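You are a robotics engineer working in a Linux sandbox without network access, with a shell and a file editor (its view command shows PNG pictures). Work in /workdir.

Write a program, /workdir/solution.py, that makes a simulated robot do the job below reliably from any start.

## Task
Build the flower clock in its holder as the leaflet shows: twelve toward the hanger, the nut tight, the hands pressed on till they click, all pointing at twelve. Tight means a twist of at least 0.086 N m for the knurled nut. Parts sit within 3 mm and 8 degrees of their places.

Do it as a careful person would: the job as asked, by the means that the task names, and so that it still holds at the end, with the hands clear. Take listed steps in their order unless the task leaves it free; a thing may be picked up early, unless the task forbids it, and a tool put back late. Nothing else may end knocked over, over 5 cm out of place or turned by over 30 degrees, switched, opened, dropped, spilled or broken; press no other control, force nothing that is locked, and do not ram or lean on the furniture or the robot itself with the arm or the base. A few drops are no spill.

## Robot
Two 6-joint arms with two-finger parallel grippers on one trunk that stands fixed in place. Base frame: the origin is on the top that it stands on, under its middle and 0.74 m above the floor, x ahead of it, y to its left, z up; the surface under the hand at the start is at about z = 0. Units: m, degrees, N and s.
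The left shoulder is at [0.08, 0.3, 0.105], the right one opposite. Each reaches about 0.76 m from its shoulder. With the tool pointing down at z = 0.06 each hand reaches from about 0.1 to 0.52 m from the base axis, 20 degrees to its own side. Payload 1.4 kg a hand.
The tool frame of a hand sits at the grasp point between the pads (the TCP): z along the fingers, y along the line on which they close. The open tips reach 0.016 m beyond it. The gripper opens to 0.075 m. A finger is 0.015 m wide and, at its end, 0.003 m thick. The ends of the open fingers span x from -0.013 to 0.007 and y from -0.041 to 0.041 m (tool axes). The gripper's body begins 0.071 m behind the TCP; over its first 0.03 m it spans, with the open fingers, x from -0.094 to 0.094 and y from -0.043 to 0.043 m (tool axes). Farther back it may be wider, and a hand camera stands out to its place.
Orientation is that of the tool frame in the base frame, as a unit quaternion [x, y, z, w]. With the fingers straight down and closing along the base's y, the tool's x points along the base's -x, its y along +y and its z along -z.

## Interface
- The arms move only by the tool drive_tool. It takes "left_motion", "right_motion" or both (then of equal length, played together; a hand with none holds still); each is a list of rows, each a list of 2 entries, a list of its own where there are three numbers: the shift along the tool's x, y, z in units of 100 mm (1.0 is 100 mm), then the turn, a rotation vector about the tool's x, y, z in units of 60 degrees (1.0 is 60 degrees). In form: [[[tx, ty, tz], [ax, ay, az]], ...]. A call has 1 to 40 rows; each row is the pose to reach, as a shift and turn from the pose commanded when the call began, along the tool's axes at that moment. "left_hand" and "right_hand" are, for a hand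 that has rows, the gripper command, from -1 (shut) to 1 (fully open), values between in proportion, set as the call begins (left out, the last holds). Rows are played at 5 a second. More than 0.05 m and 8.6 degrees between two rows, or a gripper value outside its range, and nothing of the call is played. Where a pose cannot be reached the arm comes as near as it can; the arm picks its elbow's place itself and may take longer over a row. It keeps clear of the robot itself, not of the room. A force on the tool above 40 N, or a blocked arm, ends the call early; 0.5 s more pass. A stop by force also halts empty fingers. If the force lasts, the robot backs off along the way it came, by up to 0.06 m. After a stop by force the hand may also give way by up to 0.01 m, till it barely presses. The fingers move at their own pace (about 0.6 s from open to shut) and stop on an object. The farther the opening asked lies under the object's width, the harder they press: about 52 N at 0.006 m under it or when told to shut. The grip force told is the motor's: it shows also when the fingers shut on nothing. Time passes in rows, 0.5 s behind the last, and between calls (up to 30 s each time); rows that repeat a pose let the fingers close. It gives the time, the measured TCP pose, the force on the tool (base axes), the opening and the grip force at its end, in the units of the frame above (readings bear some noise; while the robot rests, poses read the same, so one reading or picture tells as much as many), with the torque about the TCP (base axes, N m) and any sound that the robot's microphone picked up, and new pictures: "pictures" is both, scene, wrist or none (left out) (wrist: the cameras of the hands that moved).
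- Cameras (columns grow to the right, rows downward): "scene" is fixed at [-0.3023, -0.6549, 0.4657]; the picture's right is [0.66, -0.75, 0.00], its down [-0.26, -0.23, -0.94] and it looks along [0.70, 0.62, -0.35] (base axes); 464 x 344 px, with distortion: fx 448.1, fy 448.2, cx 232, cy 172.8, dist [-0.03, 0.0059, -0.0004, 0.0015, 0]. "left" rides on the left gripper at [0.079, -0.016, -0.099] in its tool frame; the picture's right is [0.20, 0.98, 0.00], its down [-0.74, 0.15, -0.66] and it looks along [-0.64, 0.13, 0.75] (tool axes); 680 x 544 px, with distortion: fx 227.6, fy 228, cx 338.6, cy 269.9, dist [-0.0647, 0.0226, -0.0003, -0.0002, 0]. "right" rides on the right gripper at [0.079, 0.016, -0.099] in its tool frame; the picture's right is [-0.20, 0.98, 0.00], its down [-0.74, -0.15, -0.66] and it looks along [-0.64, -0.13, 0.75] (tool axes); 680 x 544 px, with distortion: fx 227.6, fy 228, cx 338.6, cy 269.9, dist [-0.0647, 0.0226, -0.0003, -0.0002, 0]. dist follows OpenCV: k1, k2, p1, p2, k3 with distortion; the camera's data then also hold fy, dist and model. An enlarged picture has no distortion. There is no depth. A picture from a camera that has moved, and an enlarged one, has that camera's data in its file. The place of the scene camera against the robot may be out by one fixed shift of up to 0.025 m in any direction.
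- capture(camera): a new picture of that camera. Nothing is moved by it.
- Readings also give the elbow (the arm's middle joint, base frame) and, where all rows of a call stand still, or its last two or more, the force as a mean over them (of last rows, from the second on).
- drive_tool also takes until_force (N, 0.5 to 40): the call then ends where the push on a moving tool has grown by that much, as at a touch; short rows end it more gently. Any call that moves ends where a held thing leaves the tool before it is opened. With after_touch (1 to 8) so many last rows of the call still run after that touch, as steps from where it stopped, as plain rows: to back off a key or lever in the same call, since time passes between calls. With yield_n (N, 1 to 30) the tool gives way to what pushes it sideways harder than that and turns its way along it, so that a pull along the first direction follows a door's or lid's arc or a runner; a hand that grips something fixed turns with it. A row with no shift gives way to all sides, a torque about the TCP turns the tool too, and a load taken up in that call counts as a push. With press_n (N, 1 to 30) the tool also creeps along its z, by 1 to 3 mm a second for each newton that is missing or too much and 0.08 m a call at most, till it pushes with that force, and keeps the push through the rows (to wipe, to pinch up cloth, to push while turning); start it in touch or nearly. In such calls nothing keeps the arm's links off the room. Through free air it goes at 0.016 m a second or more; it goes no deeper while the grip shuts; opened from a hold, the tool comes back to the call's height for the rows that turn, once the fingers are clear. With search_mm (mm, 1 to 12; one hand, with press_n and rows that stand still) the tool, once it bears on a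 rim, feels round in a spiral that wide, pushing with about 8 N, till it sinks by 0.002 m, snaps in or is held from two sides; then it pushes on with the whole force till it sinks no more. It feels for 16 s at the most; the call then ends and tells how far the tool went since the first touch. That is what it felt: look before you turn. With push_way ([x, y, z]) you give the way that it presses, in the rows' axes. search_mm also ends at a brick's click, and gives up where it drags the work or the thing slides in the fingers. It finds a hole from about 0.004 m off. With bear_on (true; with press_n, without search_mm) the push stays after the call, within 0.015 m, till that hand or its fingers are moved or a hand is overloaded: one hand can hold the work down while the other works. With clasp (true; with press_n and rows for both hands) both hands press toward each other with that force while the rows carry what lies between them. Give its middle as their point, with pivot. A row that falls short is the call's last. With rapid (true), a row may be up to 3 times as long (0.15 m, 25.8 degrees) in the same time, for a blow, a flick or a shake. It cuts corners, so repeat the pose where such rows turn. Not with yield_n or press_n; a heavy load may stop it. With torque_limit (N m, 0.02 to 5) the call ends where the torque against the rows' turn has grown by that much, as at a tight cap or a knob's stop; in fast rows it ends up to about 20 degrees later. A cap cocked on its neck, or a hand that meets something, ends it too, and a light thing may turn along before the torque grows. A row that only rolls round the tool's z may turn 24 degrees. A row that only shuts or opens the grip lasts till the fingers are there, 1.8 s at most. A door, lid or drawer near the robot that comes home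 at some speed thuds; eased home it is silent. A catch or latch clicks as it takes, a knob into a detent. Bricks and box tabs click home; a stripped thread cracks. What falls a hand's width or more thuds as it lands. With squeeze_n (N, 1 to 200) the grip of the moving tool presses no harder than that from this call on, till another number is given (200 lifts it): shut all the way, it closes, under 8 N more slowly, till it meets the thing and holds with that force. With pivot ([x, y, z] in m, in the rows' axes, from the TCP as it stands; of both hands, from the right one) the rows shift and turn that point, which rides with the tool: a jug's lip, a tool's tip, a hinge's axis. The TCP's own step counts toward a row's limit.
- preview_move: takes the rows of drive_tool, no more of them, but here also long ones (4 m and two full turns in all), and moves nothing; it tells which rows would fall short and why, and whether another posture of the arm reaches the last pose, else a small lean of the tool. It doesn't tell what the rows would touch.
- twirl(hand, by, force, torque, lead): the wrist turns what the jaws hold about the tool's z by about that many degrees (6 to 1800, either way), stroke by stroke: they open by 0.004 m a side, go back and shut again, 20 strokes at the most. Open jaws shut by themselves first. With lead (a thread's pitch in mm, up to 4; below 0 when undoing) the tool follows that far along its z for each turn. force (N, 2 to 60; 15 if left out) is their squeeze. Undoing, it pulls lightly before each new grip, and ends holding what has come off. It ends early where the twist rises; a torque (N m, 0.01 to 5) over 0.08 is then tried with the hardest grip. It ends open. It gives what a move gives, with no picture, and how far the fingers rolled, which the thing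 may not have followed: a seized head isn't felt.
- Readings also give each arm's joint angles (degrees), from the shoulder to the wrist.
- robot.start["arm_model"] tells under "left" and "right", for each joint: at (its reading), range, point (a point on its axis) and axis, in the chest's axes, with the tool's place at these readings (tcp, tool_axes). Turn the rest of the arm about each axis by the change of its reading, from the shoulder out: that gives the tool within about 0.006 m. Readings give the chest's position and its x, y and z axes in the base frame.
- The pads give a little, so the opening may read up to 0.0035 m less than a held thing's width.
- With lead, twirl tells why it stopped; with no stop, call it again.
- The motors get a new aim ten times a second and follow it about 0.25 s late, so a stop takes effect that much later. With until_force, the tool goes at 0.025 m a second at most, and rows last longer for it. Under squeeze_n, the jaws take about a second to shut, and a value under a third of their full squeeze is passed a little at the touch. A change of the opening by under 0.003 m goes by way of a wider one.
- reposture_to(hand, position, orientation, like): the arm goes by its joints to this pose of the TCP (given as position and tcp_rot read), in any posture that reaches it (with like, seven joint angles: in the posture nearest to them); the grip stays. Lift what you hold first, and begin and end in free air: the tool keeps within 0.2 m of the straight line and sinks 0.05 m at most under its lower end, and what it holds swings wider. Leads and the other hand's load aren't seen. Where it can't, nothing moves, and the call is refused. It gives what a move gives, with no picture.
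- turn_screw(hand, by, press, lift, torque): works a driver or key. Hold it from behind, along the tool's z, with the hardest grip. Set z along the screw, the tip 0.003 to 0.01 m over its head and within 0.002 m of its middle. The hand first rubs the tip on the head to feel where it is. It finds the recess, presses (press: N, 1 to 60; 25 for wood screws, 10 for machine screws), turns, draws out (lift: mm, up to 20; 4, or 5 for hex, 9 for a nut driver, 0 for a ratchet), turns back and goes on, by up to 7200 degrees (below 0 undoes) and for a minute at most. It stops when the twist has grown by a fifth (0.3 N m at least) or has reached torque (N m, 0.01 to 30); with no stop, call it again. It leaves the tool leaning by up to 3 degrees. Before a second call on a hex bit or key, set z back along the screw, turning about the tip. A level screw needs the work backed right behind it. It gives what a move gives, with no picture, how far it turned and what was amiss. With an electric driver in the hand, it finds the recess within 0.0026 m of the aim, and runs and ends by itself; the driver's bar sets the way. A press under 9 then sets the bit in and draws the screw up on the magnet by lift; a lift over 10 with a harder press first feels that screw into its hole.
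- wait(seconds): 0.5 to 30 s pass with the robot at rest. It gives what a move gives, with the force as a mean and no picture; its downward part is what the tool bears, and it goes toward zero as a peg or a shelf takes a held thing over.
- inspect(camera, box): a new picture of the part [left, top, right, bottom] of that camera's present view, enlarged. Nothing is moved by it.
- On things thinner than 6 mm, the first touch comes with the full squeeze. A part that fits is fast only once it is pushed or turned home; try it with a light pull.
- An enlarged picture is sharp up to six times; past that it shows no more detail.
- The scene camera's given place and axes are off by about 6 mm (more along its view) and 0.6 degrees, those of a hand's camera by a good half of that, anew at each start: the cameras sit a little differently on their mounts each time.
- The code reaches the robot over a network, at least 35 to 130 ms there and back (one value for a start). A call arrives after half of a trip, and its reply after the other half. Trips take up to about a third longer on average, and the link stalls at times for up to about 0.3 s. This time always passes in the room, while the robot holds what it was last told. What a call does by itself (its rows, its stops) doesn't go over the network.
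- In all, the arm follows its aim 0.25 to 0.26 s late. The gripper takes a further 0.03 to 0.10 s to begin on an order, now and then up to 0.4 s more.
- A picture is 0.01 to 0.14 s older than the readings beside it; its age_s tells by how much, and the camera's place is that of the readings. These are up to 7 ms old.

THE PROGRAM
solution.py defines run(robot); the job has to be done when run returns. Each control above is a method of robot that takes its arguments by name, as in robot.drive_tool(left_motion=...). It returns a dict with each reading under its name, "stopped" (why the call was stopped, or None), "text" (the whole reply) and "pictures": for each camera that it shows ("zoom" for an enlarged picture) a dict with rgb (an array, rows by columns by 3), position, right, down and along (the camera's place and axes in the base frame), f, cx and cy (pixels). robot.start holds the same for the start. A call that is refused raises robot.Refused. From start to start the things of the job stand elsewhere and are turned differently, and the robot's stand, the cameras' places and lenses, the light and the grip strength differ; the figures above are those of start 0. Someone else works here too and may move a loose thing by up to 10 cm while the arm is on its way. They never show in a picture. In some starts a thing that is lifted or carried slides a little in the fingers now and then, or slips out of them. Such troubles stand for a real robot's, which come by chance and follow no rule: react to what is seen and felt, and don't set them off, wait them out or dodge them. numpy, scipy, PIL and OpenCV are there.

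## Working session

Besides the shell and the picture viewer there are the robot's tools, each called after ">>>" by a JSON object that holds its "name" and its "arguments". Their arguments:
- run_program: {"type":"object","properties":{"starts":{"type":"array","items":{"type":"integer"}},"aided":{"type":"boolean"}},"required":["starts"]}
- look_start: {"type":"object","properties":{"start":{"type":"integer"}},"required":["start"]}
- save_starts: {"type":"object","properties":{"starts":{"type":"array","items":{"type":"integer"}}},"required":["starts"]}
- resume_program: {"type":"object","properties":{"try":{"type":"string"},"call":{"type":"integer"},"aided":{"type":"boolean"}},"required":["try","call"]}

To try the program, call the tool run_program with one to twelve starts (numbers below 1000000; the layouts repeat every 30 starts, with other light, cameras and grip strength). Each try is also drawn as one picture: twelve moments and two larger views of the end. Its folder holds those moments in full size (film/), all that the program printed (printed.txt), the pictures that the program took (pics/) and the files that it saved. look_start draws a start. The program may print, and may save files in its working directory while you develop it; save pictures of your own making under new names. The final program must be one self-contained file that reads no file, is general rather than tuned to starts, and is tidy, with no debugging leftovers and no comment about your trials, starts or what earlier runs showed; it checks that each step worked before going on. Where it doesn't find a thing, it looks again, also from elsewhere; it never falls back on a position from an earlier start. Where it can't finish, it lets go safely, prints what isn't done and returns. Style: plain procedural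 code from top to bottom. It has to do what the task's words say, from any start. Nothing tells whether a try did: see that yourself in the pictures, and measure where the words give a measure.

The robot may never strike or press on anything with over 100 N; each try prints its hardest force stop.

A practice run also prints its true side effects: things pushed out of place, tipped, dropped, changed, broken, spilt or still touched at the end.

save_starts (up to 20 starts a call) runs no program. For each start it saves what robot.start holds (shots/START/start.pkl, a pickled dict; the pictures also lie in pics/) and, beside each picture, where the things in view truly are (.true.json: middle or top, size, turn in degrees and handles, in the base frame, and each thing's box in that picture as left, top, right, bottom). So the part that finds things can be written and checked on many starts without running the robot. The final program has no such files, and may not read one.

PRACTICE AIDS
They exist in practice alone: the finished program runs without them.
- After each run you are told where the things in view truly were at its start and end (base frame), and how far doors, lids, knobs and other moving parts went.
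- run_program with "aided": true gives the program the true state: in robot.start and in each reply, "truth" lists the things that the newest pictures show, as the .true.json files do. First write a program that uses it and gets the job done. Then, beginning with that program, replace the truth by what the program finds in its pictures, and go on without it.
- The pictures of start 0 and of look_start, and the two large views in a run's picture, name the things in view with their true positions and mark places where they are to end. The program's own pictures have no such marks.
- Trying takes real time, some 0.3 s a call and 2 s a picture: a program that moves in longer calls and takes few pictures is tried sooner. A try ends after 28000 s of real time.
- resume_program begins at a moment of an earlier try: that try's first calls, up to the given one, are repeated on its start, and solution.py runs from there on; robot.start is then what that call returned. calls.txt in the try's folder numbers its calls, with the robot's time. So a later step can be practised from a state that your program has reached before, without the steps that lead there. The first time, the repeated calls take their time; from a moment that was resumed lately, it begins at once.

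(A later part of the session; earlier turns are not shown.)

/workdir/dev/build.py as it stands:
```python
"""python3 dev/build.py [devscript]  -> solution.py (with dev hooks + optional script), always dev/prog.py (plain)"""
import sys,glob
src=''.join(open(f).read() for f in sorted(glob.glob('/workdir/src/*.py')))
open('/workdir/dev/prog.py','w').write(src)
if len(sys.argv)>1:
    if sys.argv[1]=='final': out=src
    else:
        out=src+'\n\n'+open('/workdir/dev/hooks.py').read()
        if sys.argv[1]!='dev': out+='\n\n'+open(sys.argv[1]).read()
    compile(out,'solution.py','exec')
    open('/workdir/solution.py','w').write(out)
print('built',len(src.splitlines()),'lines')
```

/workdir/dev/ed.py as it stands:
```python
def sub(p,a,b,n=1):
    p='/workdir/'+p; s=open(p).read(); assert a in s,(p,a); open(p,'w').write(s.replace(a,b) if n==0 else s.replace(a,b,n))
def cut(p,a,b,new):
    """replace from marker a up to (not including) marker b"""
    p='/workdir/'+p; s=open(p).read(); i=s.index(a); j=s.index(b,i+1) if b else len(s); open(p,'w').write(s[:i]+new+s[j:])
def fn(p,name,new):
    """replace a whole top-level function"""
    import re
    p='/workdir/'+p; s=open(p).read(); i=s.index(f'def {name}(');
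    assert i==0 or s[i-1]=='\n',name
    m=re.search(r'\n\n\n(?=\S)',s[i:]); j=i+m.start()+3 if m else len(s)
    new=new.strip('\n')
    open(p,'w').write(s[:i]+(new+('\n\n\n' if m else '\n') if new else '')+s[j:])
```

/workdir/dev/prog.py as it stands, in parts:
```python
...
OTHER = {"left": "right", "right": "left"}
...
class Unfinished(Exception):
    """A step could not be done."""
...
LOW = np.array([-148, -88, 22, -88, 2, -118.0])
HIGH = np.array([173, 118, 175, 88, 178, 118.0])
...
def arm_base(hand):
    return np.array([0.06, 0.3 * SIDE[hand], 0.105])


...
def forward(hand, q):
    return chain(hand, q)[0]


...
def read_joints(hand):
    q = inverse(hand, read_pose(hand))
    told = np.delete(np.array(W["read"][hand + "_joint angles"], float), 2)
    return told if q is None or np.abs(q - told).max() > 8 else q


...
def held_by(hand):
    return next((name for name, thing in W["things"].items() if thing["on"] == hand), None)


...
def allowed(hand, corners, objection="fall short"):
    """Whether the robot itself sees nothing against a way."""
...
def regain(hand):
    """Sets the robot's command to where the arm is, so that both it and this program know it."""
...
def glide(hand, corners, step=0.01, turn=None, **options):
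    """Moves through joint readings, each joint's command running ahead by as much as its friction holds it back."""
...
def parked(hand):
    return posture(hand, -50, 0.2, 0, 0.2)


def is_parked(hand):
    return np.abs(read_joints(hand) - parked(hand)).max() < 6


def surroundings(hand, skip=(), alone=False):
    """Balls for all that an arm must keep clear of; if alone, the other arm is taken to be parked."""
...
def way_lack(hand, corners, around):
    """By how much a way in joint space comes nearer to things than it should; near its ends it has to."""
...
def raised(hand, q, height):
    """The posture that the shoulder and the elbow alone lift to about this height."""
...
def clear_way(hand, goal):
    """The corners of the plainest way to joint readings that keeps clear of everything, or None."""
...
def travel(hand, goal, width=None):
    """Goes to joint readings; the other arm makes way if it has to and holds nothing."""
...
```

```bash
cd /workdir/dev; python3 - <<'E'
s=open('t_way.py').read().split('\n')
s=['from offlib import *',"run='021_start99'"]+s[4:]
open('t_way.py','w').write('\n'.join(s))
E
python3 t_way.py
```

```text
[ 69.65  70.41  53.17 -28.52  67.66 -90.95] [ 49.97  27.31 132.45 -65.91  56.9  -91.72] [-49.96  -3.87  90.37  87.3   90.01  -0.22] [-50.    -3.86  91.06  92.8   90.    -0.  ]
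0 32.9 2
    [ 70.  70.  53. -29.  68. -91.] [291. 411.  82.] [ 22.  22.  52.   9.  65. 162.]
    [ 65.  60.  73. -38.  65. -91.] [329. 358.  94.] [ 44.  10.  63.  18.  78. 130.]
    [ 60.  49.  93. -47.  62. -91.] [353. 292. 104.] [ 19. -13.  73.  59.  89. 110.]
    [ 55.  38. 113. -57.  60. -92.] [360. 217. 111.] [  6.  21.  80.  21.  97. 104.]
    [ 50.  27. 132. -66.  57. -92.] [350. 136. 116.] [ 42.  54.  84.  18. 102. 113.]
1 32.9 4
2 27.5 4
3 4.3 4
    [ 70.  70.  53. -29.  68. -91.] [291. 411.  82.] [ 22.  22.  52.   9.  65. 162.]
    [ 70.  69.  53. -29.  68. -91.] [291. 411.  98.] [ 22.  26.  67.  26.  84. 169.]
    [ 70.  68.  53. -29.  68. -91.] [291. 411. 115.] [ 24.  33.  82.  44. 102. 176.]
    [ 70.  67.  53. -29.  68. -91.] [290. 410. 131.] [ 25.  40.  97.  34. 120. 183.]
    [ 70.  65.  53. -29.  68. -91.] [290. 409. 147.] [ 22.  38. 112.  17. 138. 191.]
    [ 70.  65.  53. -29.  68. -91.] [290. 409. 147.] [ 22.  38. 112.  17. 138. 191.]
    [ 65.  55.  73. -38.  65. -91.] [327. 357. 153.] [ 68.  32. 118.  32. 144. 156.]
    [ 60.  44.  93. -47.  62. -91.] [351. 290. 156.] [ 48.  17. 121.  73. 146. 134.]
    [ 55.  34. 113. -57.  60. -92.] [358. 215. 156.] [ 46.  42. 121.  61. 146. 125.]
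    [ 50.  23. 132. -66.  57. -92.] [348. 135. 152.] [ 59.  77. 117.  58. 143. 131.]
    [ 50.  23. 132. -66.  57. -92.] [348. 135. 152.] [ 59.  77. 117.  58. 143. 131.]
    [ 50.  24. 132. -66.  57. -92.] [349. 135. 143.] [ 52.  71. 109.  48. 133. 126.]
    [ 50.  25. 132. -66.  57. -92.] [350. 136. 134.] [ 42.  65. 100.  38. 123. 122.]
    [ 50.  26. 132. -66.  57. -92.] [350. 136. 125.] [ 42.  58.  92.  28. 113. 117.]
    [ 50.  27. 132. -66.  57. -92.] [350. 136. 116.] [ 42.  54.  84.  18. 102. 113.]
4 37.9 4
5 67.1 4
6 24.4 5
7 38.4 5
8 15.0 5
9 38.3 6
10 37.9 5
11 38.7 5
12 37.9 5
13 38.7 6
14 67.1 5
15 67.1 5
16 67.1 5
17 67.1 6
```

```bash
cd /workdir; cat > tmp/e.py <<'E'
import sys,re; sys.path.insert(0,'/workdir/dev')
from ed import *
P='src/e_plan.py'
fn(P,'raised','''def raised(hand, q, height):
    """The posture that the shoulder and the elbow alone lift to about this height."""
    q = np.array(q, float)
    while forward(hand, q)[2, 3] < height and q[2] > LOW[2] + 8:
        near = np.linalg.norm((forward(hand, q)[:3, 3] - arm_base(hand))[:2]) < 0.3
        q += [0, -0.3, -1, 1, 0, 0] if near and q[3] < HIGH[3] - 4 else [0, -0.5, 0, 0, 0, 0]
    return q
''')
fn(P,'ways_to','''def plain_ways(hand, start, goal):
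    """Ways in joint space, the plainest first."""
    yield [start, goal]
    for height in (0.07, 0.11, 0.13, 0.15, 0.2, 0.26):
        yield [start, raised(hand, start, height), raised(hand, goal, height), goal]
    for height in (0.15, 0.2, 0.26):
        a, b = raised(hand, start, height), raised(hand, goal, height)
        for share in (0.5, 0, 1):
            yield [start, a, np.r_[a[0] + share * (b[0] - a[0]), 0, 85, 50, (a[4:] + b[4:]) / 2], b, goal]
        yield [start, a, np.r_[a[0], 0, 85, 50, a[4:]], np.r_[b[0], 0, 85, 50, b[4:]], b, goal]


def winding_ways(hand, start, goal):
    """Ways through a posture picked at random, farther and farther from the straight one."""
    chance = np.random.default_rng(0)
    for stray in np.linspace(2, 25, 150):
        a, b = (raised(hand, q, forward(hand, q)[2, 3] + chance.uniform(0.01, 0.12)) for q in (start, goal))
        between = a + (b - a) * chance.uniform(0.2, 0.8) + chance.normal(0, stray, 6)
        yield [start, a, np.clip(between, LOW + 3, HIGH - 3), b, goal]
''')
fn(P,'clear_way','''def clear_way(hand, goal, ways=plain_ways):
    """The corners of the first way to joint readings that keeps well clear of everything, or else of the best; or None."""
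    regain(hand)
    around, options = surroundings(hand), []
    for way in ways(hand, read_joints(hand), goal):
        corners = [b for a, b in zip(way, way[1:]) if np.abs(b - a).max() > 0.3] or [goal]
        lack = way_lack(hand, way, around)
        if lack < min([0.01] + [o[0] for o in options]) and allowed(hand, corners):
            options.append((lack, corners))
            if lack == 0:
                break
    return options[-1][1] if options else None
''')
fn(P,'travel','''def travel(hand, goal, width=None):
    """Goes to joint readings; the other arm makes way if it has to and holds nothing."""
    other = OTHER[hand]
    for _ in range(3):
        corners = clear_way(hand, goal)
        aside = not corners and not held_by(other) and not is_parked(other) and clear_way(other, parked(other))
        if aside:
            glide(other, aside, 0.03)
            corners = clear_way(hand, goal)
        corners = corners or clear_way(hand, goal, winding_ways)
        if not corners:
            raise Unfinished(f"the {hand} arm has no clear way")
        if not glide(hand, corners, 0.03, width=width):
            return
    raise Unfinished(f"the {hand} arm was stopped on its way")
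''')
E
python3 tmp/e.py; python3 dev/build.py final; cd dev; sed -i 's/^for k,way in enumerate(ways_to.*/for f in (plain_ways,winding_ways):\n  t0=time.time(); print(np.array([way_lack(hand,w,around)*1000 for w in f(hand,q,goal)]).round().astype(int),time.time()-t0)\nraise SystemExit\nfor k,way in enumerate(ways_to(hand,q,goal)):/' t_way.py; python3 t_way.py; grep -n 'ways_to' ../dev/*.py | grep -v prog.py | cut -c1-80; cat offplan.py | head -40
```

```text
built 2279 lines
[ 69.65  70.41  53.17 -28.52  67.66 -90.95] [ 49.97  27.31 132.45 -65.91  56.9  -91.72] [-49.96  -3.87  90.37  87.3   90.01  -0.22] [-50.    -3.86  91.06  92.8   90.    -0.  ]
[33 33 27 21  4 38 67 24 38 15 38 38 39 38 39 67 67 67 67] 7.1724419593811035
[ 18  38   4  33  14  35  14  13   9  18  63  36   0  21  36   7  46  23   9  39  34  23  33   0  31  17  14  20  33  90  33  33  19  38   7  35  34   7  48  44  40   5  29  36   1  26  34  18  17
  39  28   1  41  36   5   0  68  11  24  35  31  41  13  51  88  31  21   5  16 287  46 214  36  40  88  31  21  38  32  16 118  23   5  30  77  83  86 156  31  17   0  58  14  24  22  64  90  38
  36  31 146  90  26  69 329  34  43  28  29 272  80 383  60  47  36  56 104 239   5   3  74 179 599 129  80 351  85  34 159  52 285  36  70   0  82  33  48 227  32 519  90  35 442  40  85  73  28
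 479  57  81] 30.993238925933838
../dev/t_way.py:14:for k,way in enumerate(ways_to(hand,q,goal)):
import sys,pickle,time; sys.path.insert(0,'/workdir/dev')
exec(open('/workdir/dev/prog.py').read())
from kin import layout
np.set_printoptions(precision=1,suppress=True,linewidth=200)
class R: pass
R.start=pickle.load(open(f'/workdir/shots/0/start.pkl','rb'))
def setup(s):
    t=layout(s); W['robot']=R; W['read']=R.start
    start_filter([*FIXTURES,*PARTS]); start_cameras()
    z=np.zeros(6)
    for n,tn in (('holder','clock holder'),('dial board',)*2,('hands board',)*2):
        suppose(n,None,pose((*t[tn]['centre'][:2],0),rz(t[tn]['yaw']+90)),z)
    suppose('movement','holder',np.eye(4),z)
    for n,row in PARTS.items():
        if row[4]: suppose(n,row[4],peg_pose(n),z)
    suppose('dial spacer',None,pose(np.array(t['dial spacer']['centre'])-[0,0,.004]),z)
if __name__=='__main__':
  for s in map(int,sys.argv[1:]):
    setup(s); out=[]; t0=time.time()
    for n in PARTS:
        if n=='flowered dial':
            o=choose_side_grip(); out.append('DIAL '+(f'{o[1][0]} {o[0]:.2f} {o[2:]}' if o else 'NONE'))
        else:
            o=choose_top_grip(n,thing_pose(n),is_on(n,None)); out.append(n.split()[0 if n in POINTER else 1][:3]+' '+(f'{o[0][0]}/{180-tilt_of(o[1]):.0f}'+(f'/{wrap(yaw_of(o[1])+180):.0f}' if n in POINTER else '') if o else 'NONE'))
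            if n==NUT: t=choose_turner(); out.append(f"T{t['hand'][0]} {t['lean']} {t['middle']} {t['half']}")
        suppose(n,'movement',pose((0,0,SEAT[n])),np.zeros(6))
    print(s,' | '.join(out),f'{time.time()-t0:.0f}s',flush=True)
```

```bash
cd /workdir; python3 dev/build.py dev/s2.py; mkdir -p bak/022; cp src/*.py bak/022/; sed -n '/^def thread/,/^def let_go/p' src/f_tasks.py
```

```text
built 2279 lines
def thread(hand, name, yaw):
    """Brings the part in the hand down the shaft and onto its own step.

    The fingers hide most of a pointer from their own camera, so the other hand's camera watches it from the side.
    """
    entry, top, cameras = entry_height(name), SHAFT_TIP + 0.012, [hand]

    def start():
        if placing_comfort(hand, name, inv(in_hand(hand, name)), yaw, around_clock(hand)) < -0.6:
            put_away(hand)
            raise Mishap(f"the {name} has slid too far in the fingers")
        return swung_up(hand, needed_joints(hand, seat_pose(name, yaw, entry) @ inv(in_hand(hand, name))), top - entry)

    def lies_below(height, off):
        if not W["clicked"]:
            ease(hand)
            doubt(name, spread(0.15, 0.5, 1.5, 0.5))
            study_shaft(cameras, name, False)
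        return W["clicked"] or on_shaft(name)[2, 3] < height and off_axis(name) < off

    travel(hand, start())
    for attempt in range(5):
        for _ in range(4):
            study_shaft(cameras, name)
            if np.abs(start() - read_joints(hand)).max() < 2.5 and off_axis(name) < 5 * MM:
                break
            glide(hand, [start()], 0.006)
        if name in POINTER and attempt % 2 == 0:
            pointer = apply(thing_pose(name), SURFACE[name][-5:] + [0, 0, MM])
            cameras = [hand] + [OTHER[hand]] * watch(OTHER[hand], pointer, 0.18, 0.5)
            study_shaft(cameras, name)
        centre(hand, name, 0.7 * MM, 6)
        lower(hand, name, entry + 4.5 * MM)
        study_shaft(cameras, name)
        if is_round(name) or abs(yaw_of(on_shaft(name)) - yaw) < 3.5:
            centre(hand, name, 0.35 * MM, 5)
            work_down(hand, name, max(entry - 3 * MM, rest_height(name)))
            if lies_below(entry - 1.5 * MM, 3 * MM):
                if name not in POINTER or press(hand, name) and lies_below(SEAT[name] + 0.7 * MM, 1.2 * MM):
                    return
        lift(hand, top - on_shaft(name)[2, 3], 0.005)
    raise Unfinished(f"the {name} won't go onto the shaft")


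def press(hand, name):
    """Presses the clock hand in the grip down, harder and harder, till it clicks; False if it points wrong for that."""
    straight = abs(yaw_of(on_shaft(name)) - twelve()) < 5
    for push in (1.5, 3, 5, 8):
        if straight and not W["clicked"]:
            lower(hand, name, SEAT[name] - 5 * MM, push)
    return straight or W["clicked"]


def let_go(hand, name):
```

>>> {"name": "run_program", "arguments": {"starts": [91,94,97,100,101,104,108,109,122,125,129,99], "aided": true}}

```text
start 91: the program ran to its end; ended at 1114 s after 739 calls; force stops 0; side effects: none; picture: runs/022_start91/film.png
truly, at the start (base frame, m): steel hanger middle [0.316, 0.408, 0.021], turned -117.0 degrees; rubber gasket middle [0.415, 0.358, 0.021], turned -117.0 degrees; dial spacer middle [0.47, -0.253, 0.012], turned -29.0 degrees; flowered dial middle [0.265, 0.293, 0.064], turned -117.0 degrees; brass washer middle [0.399, -0.175, 0.021], turned -90.0 degrees; knurled nut middle [0.339, -0.175, 0.024], turned -90.0 degrees; hour hand middle [0.368, -0.23, 0.023], turned -90.0 degrees; minute hand middle [0.376, -0.29, 0.023], turned -90.0 degrees; second hand middle [0.377, -0.35, 0.023], turned -90.0 degrees; hands board middle [0.4, -0.26, 0.012], turned -90.0 degrees; dial board middle [0.319, 0.322, 0.034], turned -117.0 degrees; clock holder middle [0.355, -0.01, 0.024], turned -90.0 degrees; clock leaflet middle [0.634, -0.022, 0.133], turned -90.0 degrees; cork block middle [0.615, 0.61, 0.018], turned -102.0 degrees; cd spindle middle [0.625, -0.63, 0.043], turned 90.0 degrees
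truly, at the end (base frame, m): flowered dial middle [0.356, -0.01, 0.068], turned -91.0 degrees; brass washer middle [0.356, -0.01, 0.07], turned -64.0 degrees; knurled nut middle [0.355, -0.01, 0.074], turned -87.0 degrees; hour hand middle [0.369, -0.01, 0.082], turned -90.0 degrees; minute hand middle [0.348, 0.01, 0.088], turned 20.0 degrees; second hand middle [0.377, -0.01, 0.093], turned -92.0 degrees; dial board middle [0.319, 0.323, 0.034], turned -117.0 degrees; hands board middle [0.4, -0.26, 0.012], turned -90.0 degrees
spac@193 nut@347 tight@502 ALL SIT [-1.0, 0.0, 110.0, -2.0]

start 94: the program ran to its end; ended at 985 s after 700 calls; force stops 0; side effects: none; picture: runs/022_start94/film.png
truly, at the start (base frame, m): steel hanger middle [0.328, 0.301, 0.021], turned -83.0 degrees; rubber gasket middle [0.438, 0.314, 0.021], turned -83.0 degrees; dial spacer middle [0.324, -0.146, 0.004], turned 64.0 degrees; flowered dial middle [0.349, 0.178, 0.064], turned -83.0 degrees; brass washer middle [0.324, -0.242, 0.021], turned -78.0 degrees; knurled nut middle [0.266, -0.255, 0.024], turned -78.0 degrees; hour hand middle [0.305, -0.303, 0.023], turned -78.0 degrees; minute hand middle [0.324, -0.36, 0.023], turned -78.0 degrees; second hand middle [0.338, -0.418, 0.023], turned -78.0 degrees; dial board middle [0.377, 0.231, 0.034], turned -83.0 degrees; hands board middle [0.342, -0.326, 0.012], turned -78.0 degrees; clock movement middle [0.355, -0.01, 0.067], turned -90.0 degrees; clock holder middle [0.355, -0.01, 0.024], turned -90.0 degrees; clock leaflet middle [0.629, 0.072, 0.133], turned -90.0 degrees; cork block middle [0.615, 0.61, 0.018], turned -102.0 degrees; cd spindle middle [0.625, -0.63, 0.043], turned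 90.0 degrees
truly, at the end (base frame, m): flowered dial middle [0.355, -0.009, 0.068], turned -90.0 degrees; brass washer middle [0.355, -0.009, 0.07], turned -47.0 degrees; knurled nut middle [0.356, -0.009, 0.074], turned -60.0 degrees; hour hand middle [0.369, -0.009, 0.082], turned -90.0 degrees; minute hand middle [0.376, -0.009, 0.088], turned -90.0 degrees; second hand middle [0.378, -0.01, 0.093], turned -90.0 degrees; hands board middle [0.342, -0.325, 0.012], turned -78.0 degrees; dial board middle [0.377, 0.231, 0.034], turned -83.0 degrees
spac@178 nut@343 tight@484 ALL SIT [0.0, 0.0, 0.0, 0.0]

start 97: the program ran to its end; ended at 964 s after 678 calls; force stops 0; side effects: none; picture: runs/022_start97/film.png
truly, at the start (base frame, m): steel hanger middle [0.289, 0.366, 0.021], turned -66.0 degrees; rubber gasket middle [0.391, 0.41, 0.021], turned -66.0 degrees; flowered dial middle [0.344, 0.254, 0.064], turned -66.0 degrees; brass washer middle [0.376, -0.256, 0.021], turned -122.0 degrees; knurled nut middle [0.325, -0.224, 0.024], turned -122.0 degrees; hour hand middle [0.32, -0.286, 0.023], turned -122.0 degrees; minute hand middle [0.294, -0.341, 0.023], turned -122.0 degrees; second hand middle [0.264, -0.393, 0.023], turned -122.0 degrees; dial board middle [0.357, 0.314, 0.034], turned -66.0 degrees; hands board middle [0.331, -0.328, 0.012], turned -122.0 degrees; clock movement middle [0.355, -0.01, 0.067], turned -90.0 degrees; clock holder middle [0.355, -0.01, 0.024], turned -90.0 degrees; clock leaflet middle [0.625, -0.01, 0.133], turned -90.0 degrees; cork block middle [0.615, 0.61, 0.018], turned -102.0 degrees; cd spindle middle [0.625, -0.63, 0.043], turned 90.0 degrees
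truly, at the end (base frame, m): flowered dial middle [0.355, -0.009, 0.068], turned -90.0 degrees; brass washer middle [0.355, -0.009, 0.07], turned -90.0 degrees; knurled nut middle [0.354, -0.009, 0.074], turned -92.0 degrees; hour hand middle [0.368, -0.01, 0.082], turned -90.0 degrees; minute hand middle [0.375, -0.01, 0.088], turned -90.0 degrees; second hand middle [0.376, -0.009, 0.093], turned -90.0 degrees; hands board middle [0.331, -0.328, 0.012], turned -122.0 degrees; dial board middle [0.356, 0.314, 0.034], turned -66.0 degrees
spac@180 nut@352 tight@494 ALL SIT [0.0, 0.0, 0.0, 0.0]

start 100: the program ran to its end; ended at 1018 s after 713 calls; force stops 0; side effects: none; picture: runs/022_start100/film.png
truly, at the start (base frame, m): steel hanger middle [0.301, 0.351, 0.021], turned -91.0 degrees; rubber gasket middle [0.412, 0.35, 0.021], turned -91.0 degrees; dial spacer middle [0.222, -0.068, 0.004], turned 39.0 degrees; flowered dial middle [0.306, 0.226, 0.064], turned -91.0 degrees; brass washer middle [0.335, -0.208, 0.021], turned -114.0 degrees; knurled nut middle [0.28, -0.183, 0.024], turned -114.0 degrees; hour hand middle [0.284, -0.245, 0.023], turned -114.0 degrees; minute hand middle [0.266, -0.303, 0.023], turned -114.0 degrees; second hand middle [0.243, -0.358, 0.023], turned -114.0 degrees; dial board middle [0.341, 0.276, 0.034], turned -91.0 degrees; hands board middle [0.301, -0.285, 0.012], turned -114.0 degrees; clock movement middle [0.305, 0.04, 0.067], turned -90.0 degrees; clock holder middle [0.305, 0.04, 0.024], turned -90.0 degrees; clock leaflet middle [0.57, 0.051, 0.133], turned -89.0 degrees; cd spindle middle [0.575, -0.58, 0.043], turned 90.0 degrees; cork block middle [0.565, 0.66, 0.018],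 turned -102.0 degrees
truly, at the end (base frame, m): flowered dial middle [0.305, 0.039, 0.068], turned -90.0 degrees; brass washer middle [0.305, 0.039, 0.07], turned -128.0 degrees; knurled nut middle [0.305, 0.04, 0.074], turned -103.0 degrees; hour hand middle [0.319, 0.039, 0.082], turned -90.0 degrees; minute hand middle [0.326, 0.04, 0.088], turned -90.0 degrees; second hand middle [0.327, 0.039, 0.093], turned -90.0 degrees; hands board middle [0.301, -0.285, 0.012], turned -114.0 degrees; dial board middle [0.341, 0.276, 0.034], turned -91.0 degrees; cd spindle middle [0.575, -0.58, 0.043], turned 90.0 degrees; cork block middle [0.565, 0.66, 0.018], turned -102.0 degrees
spac@199 nut@367 tight@488 ALL SIT [0.0, 0.0, 0.0, 0.0]

start 101: the program ran to its end; ended at 1056 s after 731 calls; force stops 0; side effects: none; picture: runs/022_start101/film.png
truly, at the start (base frame, m): steel hanger middle [0.256, 0.412, 0.021], turned -69.0 degrees; rubber gasket middle [0.36, 0.451, 0.021], turned -69.0 degrees; dial spacer middle [0.157, 0.09, 0.004], turned -120.0 degrees; flowered dial middle [0.306, 0.297, 0.064], turned -69.0 degrees; brass washer middle [0.332, -0.124, 0.021], turned -91.0 degrees; knurled nut middle [0.272, -0.123, 0.024], turned -91.0 degrees; hour hand middle [0.299, -0.179, 0.023], turned -91.0 degrees; minute hand middle [0.305, -0.239, 0.023], turned -91.0 degrees; second hand middle [0.306, -0.299, 0.023], turned -91.0 degrees; dial board middle [0.321, 0.356, 0.034], turned -69.0 degrees; hands board middle [0.33, -0.209, 0.012], turned -91.0 degrees; clock movement middle [0.355, 0.09, 0.067], turned -90.0 degrees; clock holder middle [0.355, 0.09, 0.024], turned -90.0 degrees; cd spindle middle [0.625, -0.53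, 0.043], turned 90.0 degrees; clock leaflet middle [0.616, -0.002, 0.133], turned -85.0 degrees
truly, at the end (base frame, m): flowered dial middle [0.355, 0.091, 0.068], turned -88.0 degrees; brass washer middle [0.355, 0.091, 0.07], turned -63.0 degrees; knurled nut middle [0.355, 0.09, 0.074], turned -60.0 degrees; hour hand middle [0.368, 0.09, 0.082], turned -90.0 degrees; minute hand middle [0.375, 0.09, 0.088], turned -90.0 degrees; second hand middle [0.377, 0.09, 0.093], turned -90.0 degrees; dial board middle [0.321, 0.356, 0.034], turned -69.0 degrees; hands board middle [0.331, -0.209, 0.012], turned -91.0 degrees; clock movement middle [0.355, 0.09, 0.067], turned -90.0 degrees
spac@180 nut@350 tight@482 ALL SIT [2.0, 0.0, 0.0, 0.0]

start 104: the program ran to its end; ended at 1121 s after 768 calls; force stops 0; side effects: none; picture: runs/022_start104/film.png
truly, at the start (base frame, m): steel hanger middle [0.345, 0.478, 0.021], turned -116.0 degrees; rubber gasket middle [0.445, 0.43, 0.021], turned -116.0 degrees; dial spacer middle [0.272, -0.257, 0.01], turned 141.0 degrees; flowered dial middle [0.296, 0.363, 0.064], turned -116.0 degrees; brass washer middle [0.345, -0.094, 0.021], turned -73.0 degrees; knurled nut middle [0.287, -0.111, 0.024], turned -73.0 degrees; hour hand middle [0.331, -0.156, 0.023], turned -73.0 degrees; minute hand middle [0.355, -0.211, 0.023], turned -73.0 degrees; second hand middle [0.374, -0.268, 0.023], turned -73.0 degrees; dial board middle [0.349, 0.393, 0.034], turned -116.0 degrees; hands board middle [0.37, -0.175, 0.012], turned -73.0 degrees; clock movement middle [0.355, 0.09, 0.067], turned -90.0 degrees; clock holder middle [0.355, 0.09, 0.024], turned -90.0 degrees; cd spindle middle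 [0.625, -0.53, 0.043], turned 90.0 degrees; clock leaflet middle [0.634, 0.002, 0.133], turned -89.0 degrees
truly, at the end (base frame, m): flowered dial middle [0.355, 0.091, 0.068], turned -89.0 degrees; brass washer middle [0.355, 0.091, 0.07], turned -45.0 degrees; knurled nut middle [0.355, 0.09, 0.074], turned -52.0 degrees; hour hand middle [0.368, 0.091, 0.082], turned -90.0 degrees; minute hand middle [0.375, 0.09, 0.088], turned -90.0 degrees; second hand middle [0.377, 0.091, 0.093], turned -89.0 degrees; dial board middle [0.349, 0.393, 0.034], turned -116.0 degrees; hands board middle [0.37, -0.176, 0.012], turned -73.0 degrees; clock movement middle [0.355, 0.09, 0.067], turned -90.0 degrees; clock holder middle [0.355, 0.09, 0.024], turned -90.0 degrees
Trying again: the dial spacer is not where it was.
spac@274 nut@440 tight@575 ALL SIT [1.0, 0.0, 0.0, 1.0]

start 108: the program ran to its end; ended at 1062 s after 723 calls; force stops 0; side effects: none; picture: runs/022_start108/film.png
truly, at the start (base frame, m): steel hanger middle [0.307, 0.424, 0.021], turned -81.0 degrees; rubber gasket middle [0.416, 0.441, 0.021], turned -81.0 degrees; dial spacer middle [0.134, -0.142, 0.004], turned 5.0 degrees; flowered dial middle [0.333, 0.301, 0.064], turned -81.0 degrees; brass washer middle [0.385, -0.12, 0.021], turned -95.0 degrees; knurled nut middle [0.325, -0.114, 0.024], turned -95.0 degrees; hour hand middle [0.349, -0.172, 0.023], turned -95.0 degrees; minute hand middle [0.35, -0.232, 0.023], turned -95.0 degrees; second hand middle [0.346, -0.292, 0.023], turned -95.0 degrees; dial board middle [0.359, 0.356, 0.034], turned -81.0 degrees; hands board middle [0.377, -0.205, 0.012], turned -95.0 degrees; clock movement middle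 [0.355, 0.09, 0.067], turned -90.0 degrees; clock leaflet middle [0.605, 0.189, 0.133], turned -90.0 degrees; clock holder middle [0.355, 0.09, 0.024], turned -90.0 degrees; cd spindle middle [0.625, -0.53, 0.043], turned 90.0 degrees
truly, at the end (base frame, m): flowered dial middle [0.356, 0.09, 0.068], turned -88.0 degrees; brass washer middle [0.356, 0.09, 0.07], turned -68.0 degrees; knurled nut middle [0.355, 0.09, 0.074], turned -86.0 degrees; hour hand middle [0.369, 0.09, 0.082], turned -89.0 degrees; minute hand middle [0.376, 0.09, 0.088], turned -90.0 degrees; second hand middle [0.377, 0.09, 0.093], turned -89.0 degrees; dial board middle [0.359, 0.356, 0.034], turned -81.0 degrees; hands board middle [0.378, -0.204, 0.012], turned -96.0 degrees; clock movement middle [0.355, 0.09, 0.067], turned -90.0 degrees; clock holder middle [0.355, 0.09, 0.024], turned -90.0 degrees
spac@207 nut@385 tight@525 ALL SIT [2.0, 1.0, 0.0, 1.0]

start 109: the program ran to its end; ended at 980 s after 692 calls; force stops 0; side effects: none; picture: runs/022_start109/film.png
truly, at the start (base frame, m): steel hanger middle [0.283, 0.376, 0.021], turned -116.0 degrees; rubber gasket middle [0.382, 0.327, 0.021], turned -116.0 degrees; dial spacer middle [0.171, -0.023, 0.004], turned -3.0 degrees; flowered dial middle [0.233, 0.261, 0.064], turned -116.0 degrees; brass washer middle [0.348, -0.158, 0.021], turned -93.0 degrees; knurled nut middle [0.288, -0.155, 0.024], turned -93.0 degrees; hour hand middle [0.313, -0.212, 0.023], turned -93.0 degrees; minute hand middle [0.317, -0.272, 0.023], turned -93.0 degrees; second hand middle [0.316, -0.332, 0.023], turned -93.0 degrees; hands board middle [0.343, -0.243, 0.012], turned -93.0 degrees; dial board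 middle [0.286, 0.291, 0.034], turned -116.0 degrees; clock leaflet middle [0.588, 0.116, 0.133], turned -90.0 degrees; clock movement middle [0.305, 0.04, 0.067], turned -90.0 degrees; clock holder middle [0.305, 0.04, 0.024], turned -90.0 degrees; cd spindle middle [0.575, -0.58, 0.043], turned 90.0 degrees; cork block middle [0.565, 0.66, 0.018], turned -102.0 degrees
truly, at the end (base frame, m): flowered dial middle [0.304, 0.041, 0.068], turned -89.0 degrees; brass washer middle [0.304, 0.041, 0.07], turned -55.0 degrees; knurled nut middle [0.305, 0.041, 0.074], turned -69.0 degrees; hour hand middle [0.318, 0.041, 0.082], turned -89.0 degrees; minute hand middle [0.325, 0.041, 0.088], turned -90.0 degrees; second hand middle [0.327, 0.041, 0.093], turned -90.0 degrees; dial board middle [0.287, 0.292, 0.034], turned -116.0 degrees; hands board middle [0.343, -0.243, 0.012], turned -93.0 degrees; cd spindle middle [0.575, -0.58, 0.043], turned 90.0 degrees; cork block middle [0.565, 0.66, 0.018], turned -102.0 degrees
spac@194 nut@360 tight@500 ALL SIT [1.0, 1.0, 0.0, 0.0]

start 122: the program ran to its end; ended at 999 s after 710 calls; force stops 0; side effects: none; picture: runs/022_start122/film.png
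truly, at the start (base frame, m): steel hanger middle [0.329, 0.452, 0.021], turned -120.0 degrees; rubber gasket middle [0.425, 0.396, 0.021], turned -120.0 degrees; dial spacer middle [0.228, 0.003, 0.004], turned -65.0 degrees; flowered dial middle [0.271, 0.341, 0.064], turned -120.0 degrees; brass washer middle [0.368, -0.203, 0.021], turned -111.0 degrees; knurled nut middle [0.312, -0.182, 0.024], turned -111.0 degrees; hour hand middle [0.32, -0.243, 0.023], turned -111.0 degrees; minute hand middle [0.305, -0.302, 0.023], turned -111.0 degrees; second hand middle [0.285, -0.359, 0.023], turned -111.0 degrees; hands board middle [0.338, -0.283, 0.012], turned -111.0 degrees; dial board middle [0.327, 0.366, 0.034], turned -120.0 degrees; clock movement middle [0.355, 0.04, 0.067], turned -90.0 degrees; clock holder middle [0.355, 0.04, 0.024], turned -90.0 degrees; clock leaflet middle [0.608, 0.001, 0.133], turned -93.0 degrees; cd spindle middle [0.625, -0.58, 0.043], turned 90.0 degrees; cork block middle [0.615, 0.66, 0.018], turned -102.0 degrees
truly, at the end (base frame, m): flowered dial middle [0.355, 0.041, 0.068], turned -87.0 degrees; brass washer middle [0.355, 0.041, 0.07], turned -72.0 degrees; knurled nut middle [0.355, 0.041, 0.074], turned -104.0 degrees; hour hand middle [0.368, 0.041, 0.082], turned -89.0 degrees; minute hand middle [0.375, 0.041, 0.088], turned -89.0 degrees; second hand middle [0.377, 0.041, 0.093], turned -89.0 degrees; dial board middle [0.327, 0.367, 0.034], turned -120.0 degrees; hands board middle [0.338, -0.283, 0.012], turned -111.0 degrees
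spac@192 nut@376 tight@512 ALL SIT [3.0, 1.0, 1.0, 1.0]

start 125: the program ran to its end; ended at 1364 s after 876 calls; force stops 0; side effects: clock second is still touched; picture: runs/022_start125/film.png
truly, at the start (base frame, m): steel hanger middle [0.351, 0.586, 0.021], turned -120.0 degrees; rubber gasket middle [0.447, 0.531, 0.021], turned -120.0 degrees; dial spacer middle [0.171, -0.044, 0.004], turned -156.0 degrees; flowered dial middle [0.294, 0.474, 0.064], turned -120.0 degrees; knurled nut middle [0.317, 0.015, 0.024], turned -85.0 degrees; hour hand middle [0.35, -0.037, 0.023], turned -85.0 degrees; minute hand middle [0.362, -0.096, 0.023], turned -85.0 degrees; second hand middle [0.368, -0.156, 0.023], turned -85.0 degrees; dial board middle [0.35, 0.5, 0.034], turned -120.0 degrees; hands board middle [0.384, -0.064, 0.012], turned -85.0 degrees; cd spindle middle [0.625, -0.43, 0.043], turned 90.0 degrees; clock movement middle [0.355, 0.19, 0.067], turned -90.0 degrees; clock holder middle [0.355, 0.19, 0.024], turned -90.0 degrees
truly, at the end (base frame, m): flowered dial middle [0.356, 0.19, 0.068], turned -90.0 degrees; brass washer middle [0.356, 0.19, 0.07], turned 8.0 degrees; knurled nut middle [0.356, 0.189, 0.074], turned -60.0 degrees; hour hand middle [0.369, 0.189, 0.082], turned -91.0 degrees; minute hand middle [0.376, 0.189, 0.088], turned -90.0 degrees; second hand middle [0.386, 0.186, 0.105], turned -85.0 degrees; clock movement middle [0.356, 0.189, 0.067], turned -90.0 degrees; clock holder middle [0.355, 0.19, 0.024], turned -90.0 degrees; hands board middle [0.384, -0.063, 0.012], turned -85.0 degrees; clock leaflet middle [0.635, 0.113, 0.133], turned -91.0 degrees; dial board middle [0.349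, 0.501, 0.034], turned -119.0 degrees
spac@193 nut@359 tight@504 Stopped: the second hand won't go onto the shaft. Not done: second hand.
The left hand is not clear: there is no place for the second hand.

start 129: the program ran to its end; ended at 1312 s after 872 calls; force stops 0; side effects: none; picture: runs/022_start129/film.png
truly, at the start (base frame, m): steel hanger middle [0.261, 0.586, 0.021], turned -81.0 degrees; rubber gasket middle [0.37, 0.604, 0.021], turned -81.0 degrees; dial spacer middle [0.124, -0.038, 0.004], turned 149.0 degrees; flowered dial middle [0.287, 0.463, 0.064], turned -81.0 degrees; brass washer middle [0.371, -0.042, 0.021], turned -88.0 degrees; knurled nut middle [0.311, -0.044, 0.024], turned -88.0 degrees; hour hand middle [0.342, -0.098, 0.023], turned -88.0 degrees; minute hand middle [0.351, -0.157, 0.023], turned -88.0 degrees; second hand middle [0.355, -0.217, 0.023], turned -88.0 degrees; clock movement middle [0.355, 0.19, 0.067], turned -90.0 degrees; clock holder middle [0.355, 0.19, 0.024], turned -90.0 degrees; clock leaflet middle [0.604, 0.249, 0.133], turned -93.0 degrees; hands board middle [0.375, -0.127, 0.012], turned -88.0 degrees; dial board middle [0.313, 0.518, 0.034], turned -81.0 degrees; cd spindle middle [0.625, -0.43, 0.043], turned 90.0 degrees
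truly, at the end (base frame, m): flowered dial middle [0.355, 0.189, 0.068], turned -90.0 degrees; brass washer middle [0.355, 0.19, 0.07], turned -56.0 degrees; knurled nut middle [0.355, 0.19, 0.074], turned -55.0 degrees; hour hand middle [0.368, 0.19, 0.082], turned -90.0 degrees; minute hand middle [0.375, 0.189, 0.088], turned -91.0 degrees; second hand middle [0.377, 0.189, 0.093], turned -91.0 degrees; dial board middle [0.313, 0.518, 0.034], turned -81.0 degrees; clock holder middle [0.355, 0.19, 0.024], turned -90.0 degrees; hands board middle [0.375, -0.126, 0.012], turned -88.0 degrees
spac@186 nut@394 tight@517 Trying again: the minute hand was missed by the fingers.
Trying again: the second hand has slid too far in the fingers.
Trying again: the second hand was missed by the fingers.
ALL SIT [0.0, 0.0, -1.0, -1.0]

start 99: the program ran to its end; ended at 1242 s after 819 calls; force stops 0; side effects: none; picture: runs/022_start99/film.png
truly, at the start (base frame, m): steel hanger middle [0.261, 0.586, 0.021], turned -81.0 degrees; rubber gasket middle [0.37, 0.604, 0.021], turned -81.0 degrees; dial spacer middle [0.124, -0.038, 0.004], turned 149.0 degrees; flowered dial middle [0.287, 0.463, 0.064], turned -81.0 degrees; brass washer middle [0.371, -0.042, 0.021], turned -88.0 degrees; knurled nut middle [0.311, -0.044, 0.024], turned -88.0 degrees; hour hand middle [0.342, -0.098, 0.023], turned -88.0 degrees; minute hand middle [0.351, -0.157, 0.023], turned -88.0 degrees; second hand middle [0.355, -0.217, 0.023], turned -88.0 degrees; clock movement middle [0.355, 0.19, 0.067], turned -90.0 degrees; clock holder middle [0.355, 0.19, 0.024], turned -90.0 degrees; clock leaflet middle [0.604, 0.249, 0.133], turned -93.0 degrees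; hands board middle [0.375, -0.127, 0.012], turned -88.0 degrees; dial board middle [0.313, 0.518, 0.034], turned -81.0 degrees; cd spindle middle [0.625, -0.43, 0.043], turned 90.0 degrees
truly, at the end (base frame, m): steel hanger middle [0.374, 0.19, 0.057], turned -91.0 degrees; rubber gasket middle [0.355, 0.19, 0.058], turned -135.0 degrees; dial spacer middle [0.355, 0.19, 0.064], turned -133.0 degrees; flowered dial middle [0.355, 0.19, 0.068], turned -91.0 degrees; brass washer middle [0.355, 0.19, 0.07], turned -54.0 degrees; knurled nut middle [0.355, 0.19, 0.074], turned -67.0 degrees; hour hand middle [0.368, 0.19, 0.082], turned -92.0 degrees; minute hand middle [0.252, 0.173, 0.003], turned -151.0 degrees; second hand middle [0.355, -0.215, 0.023], turned -89.0 degrees; dial board middle [0.313, 0.518, 0.034], turned -81.0 degrees; clock movement middle [0.355, 0.19, 0.067], turned -90.0 degrees; clock holder middle [0.355, 0.19, 0.024], turned -90.0 degrees; hands board middle [0.375, -0.124, 0.012], turned -88.0 degrees
spac@194 nut@376 tight@494 Stopped: the minute hand won't go onto the shaft. Not done: minute hand, second hand.
```

```bash
cd /workdir; ls; ls dev; wc -l src/*.py; ls -d */022_* 2>/dev/null | head -20; cat dev/lg.sh
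```

```text
bak
dev
pics
runs
shots
solution.py
src
start0
tmp
__pycache__
base.py
build.py
calib.py
draw.py
ed.py
fing.pkl
fiterr.py
fitfing.py
fitfix.py
fithand.py
hooks.py
kin.py
kin0.py
lg.sh
lib.py
lint.py
mont.py
nutlog.py
off1.py
off2.py
off3.py
off4.py
offlib.py
offplan.py
plot.py
prog.py
rect.py
s1.py
s2.py
s3.py
snaps.py
stiff.py
t1.py
t73.py
t_dial.py
t_find.py
t_guard.py
t_guard2.py
t_hands.py
t_joint.py
t_share.py
t_spin.py
t_track.py
t_trunk.py
t_watch.py
t_watch2.py
t_way.py
tz.py
vis.py
  340 src/a_geom.py
  202 src/b_shapes.py
  492 src/c_vision.py
  254 src/d_motion.py
  361 src/e_plan.py
  567 src/f_tasks.py
   63 src/z_run.py
 2279 total
runs/022_start100
runs/022_start101
runs/022_start104
runs/022_start108
runs/022_start109
runs/022_start122
runs/022_start125
runs/022_start129
runs/022_start91
runs/022_start94
runs/022_start97
runs/022_start99
#!/bin/bash
# lg.sh run from to
awk -v a=$2 -v b=$3 '{n=substr($1,2)+0; if(substr($1,1,1)=="[") ok=(n>=a&&n<=b); if(ok) print}' /workdir/runs/$1/log.txt | grep -v 'set_opening\|  File\|\^\^' | sed 's/ t[0-9]*\]/]/; s/  */ /g; s/np.float64//g; s/np.int64//g; s/ ([0-9] calls)//; s/steel //; s/rubber //; s/dial spacer/spacer/; s/brass //; s/knurled //; s/flowered //; s/ right/ R/; s/ left/ L/' | cut -c1-${4:-200}
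```

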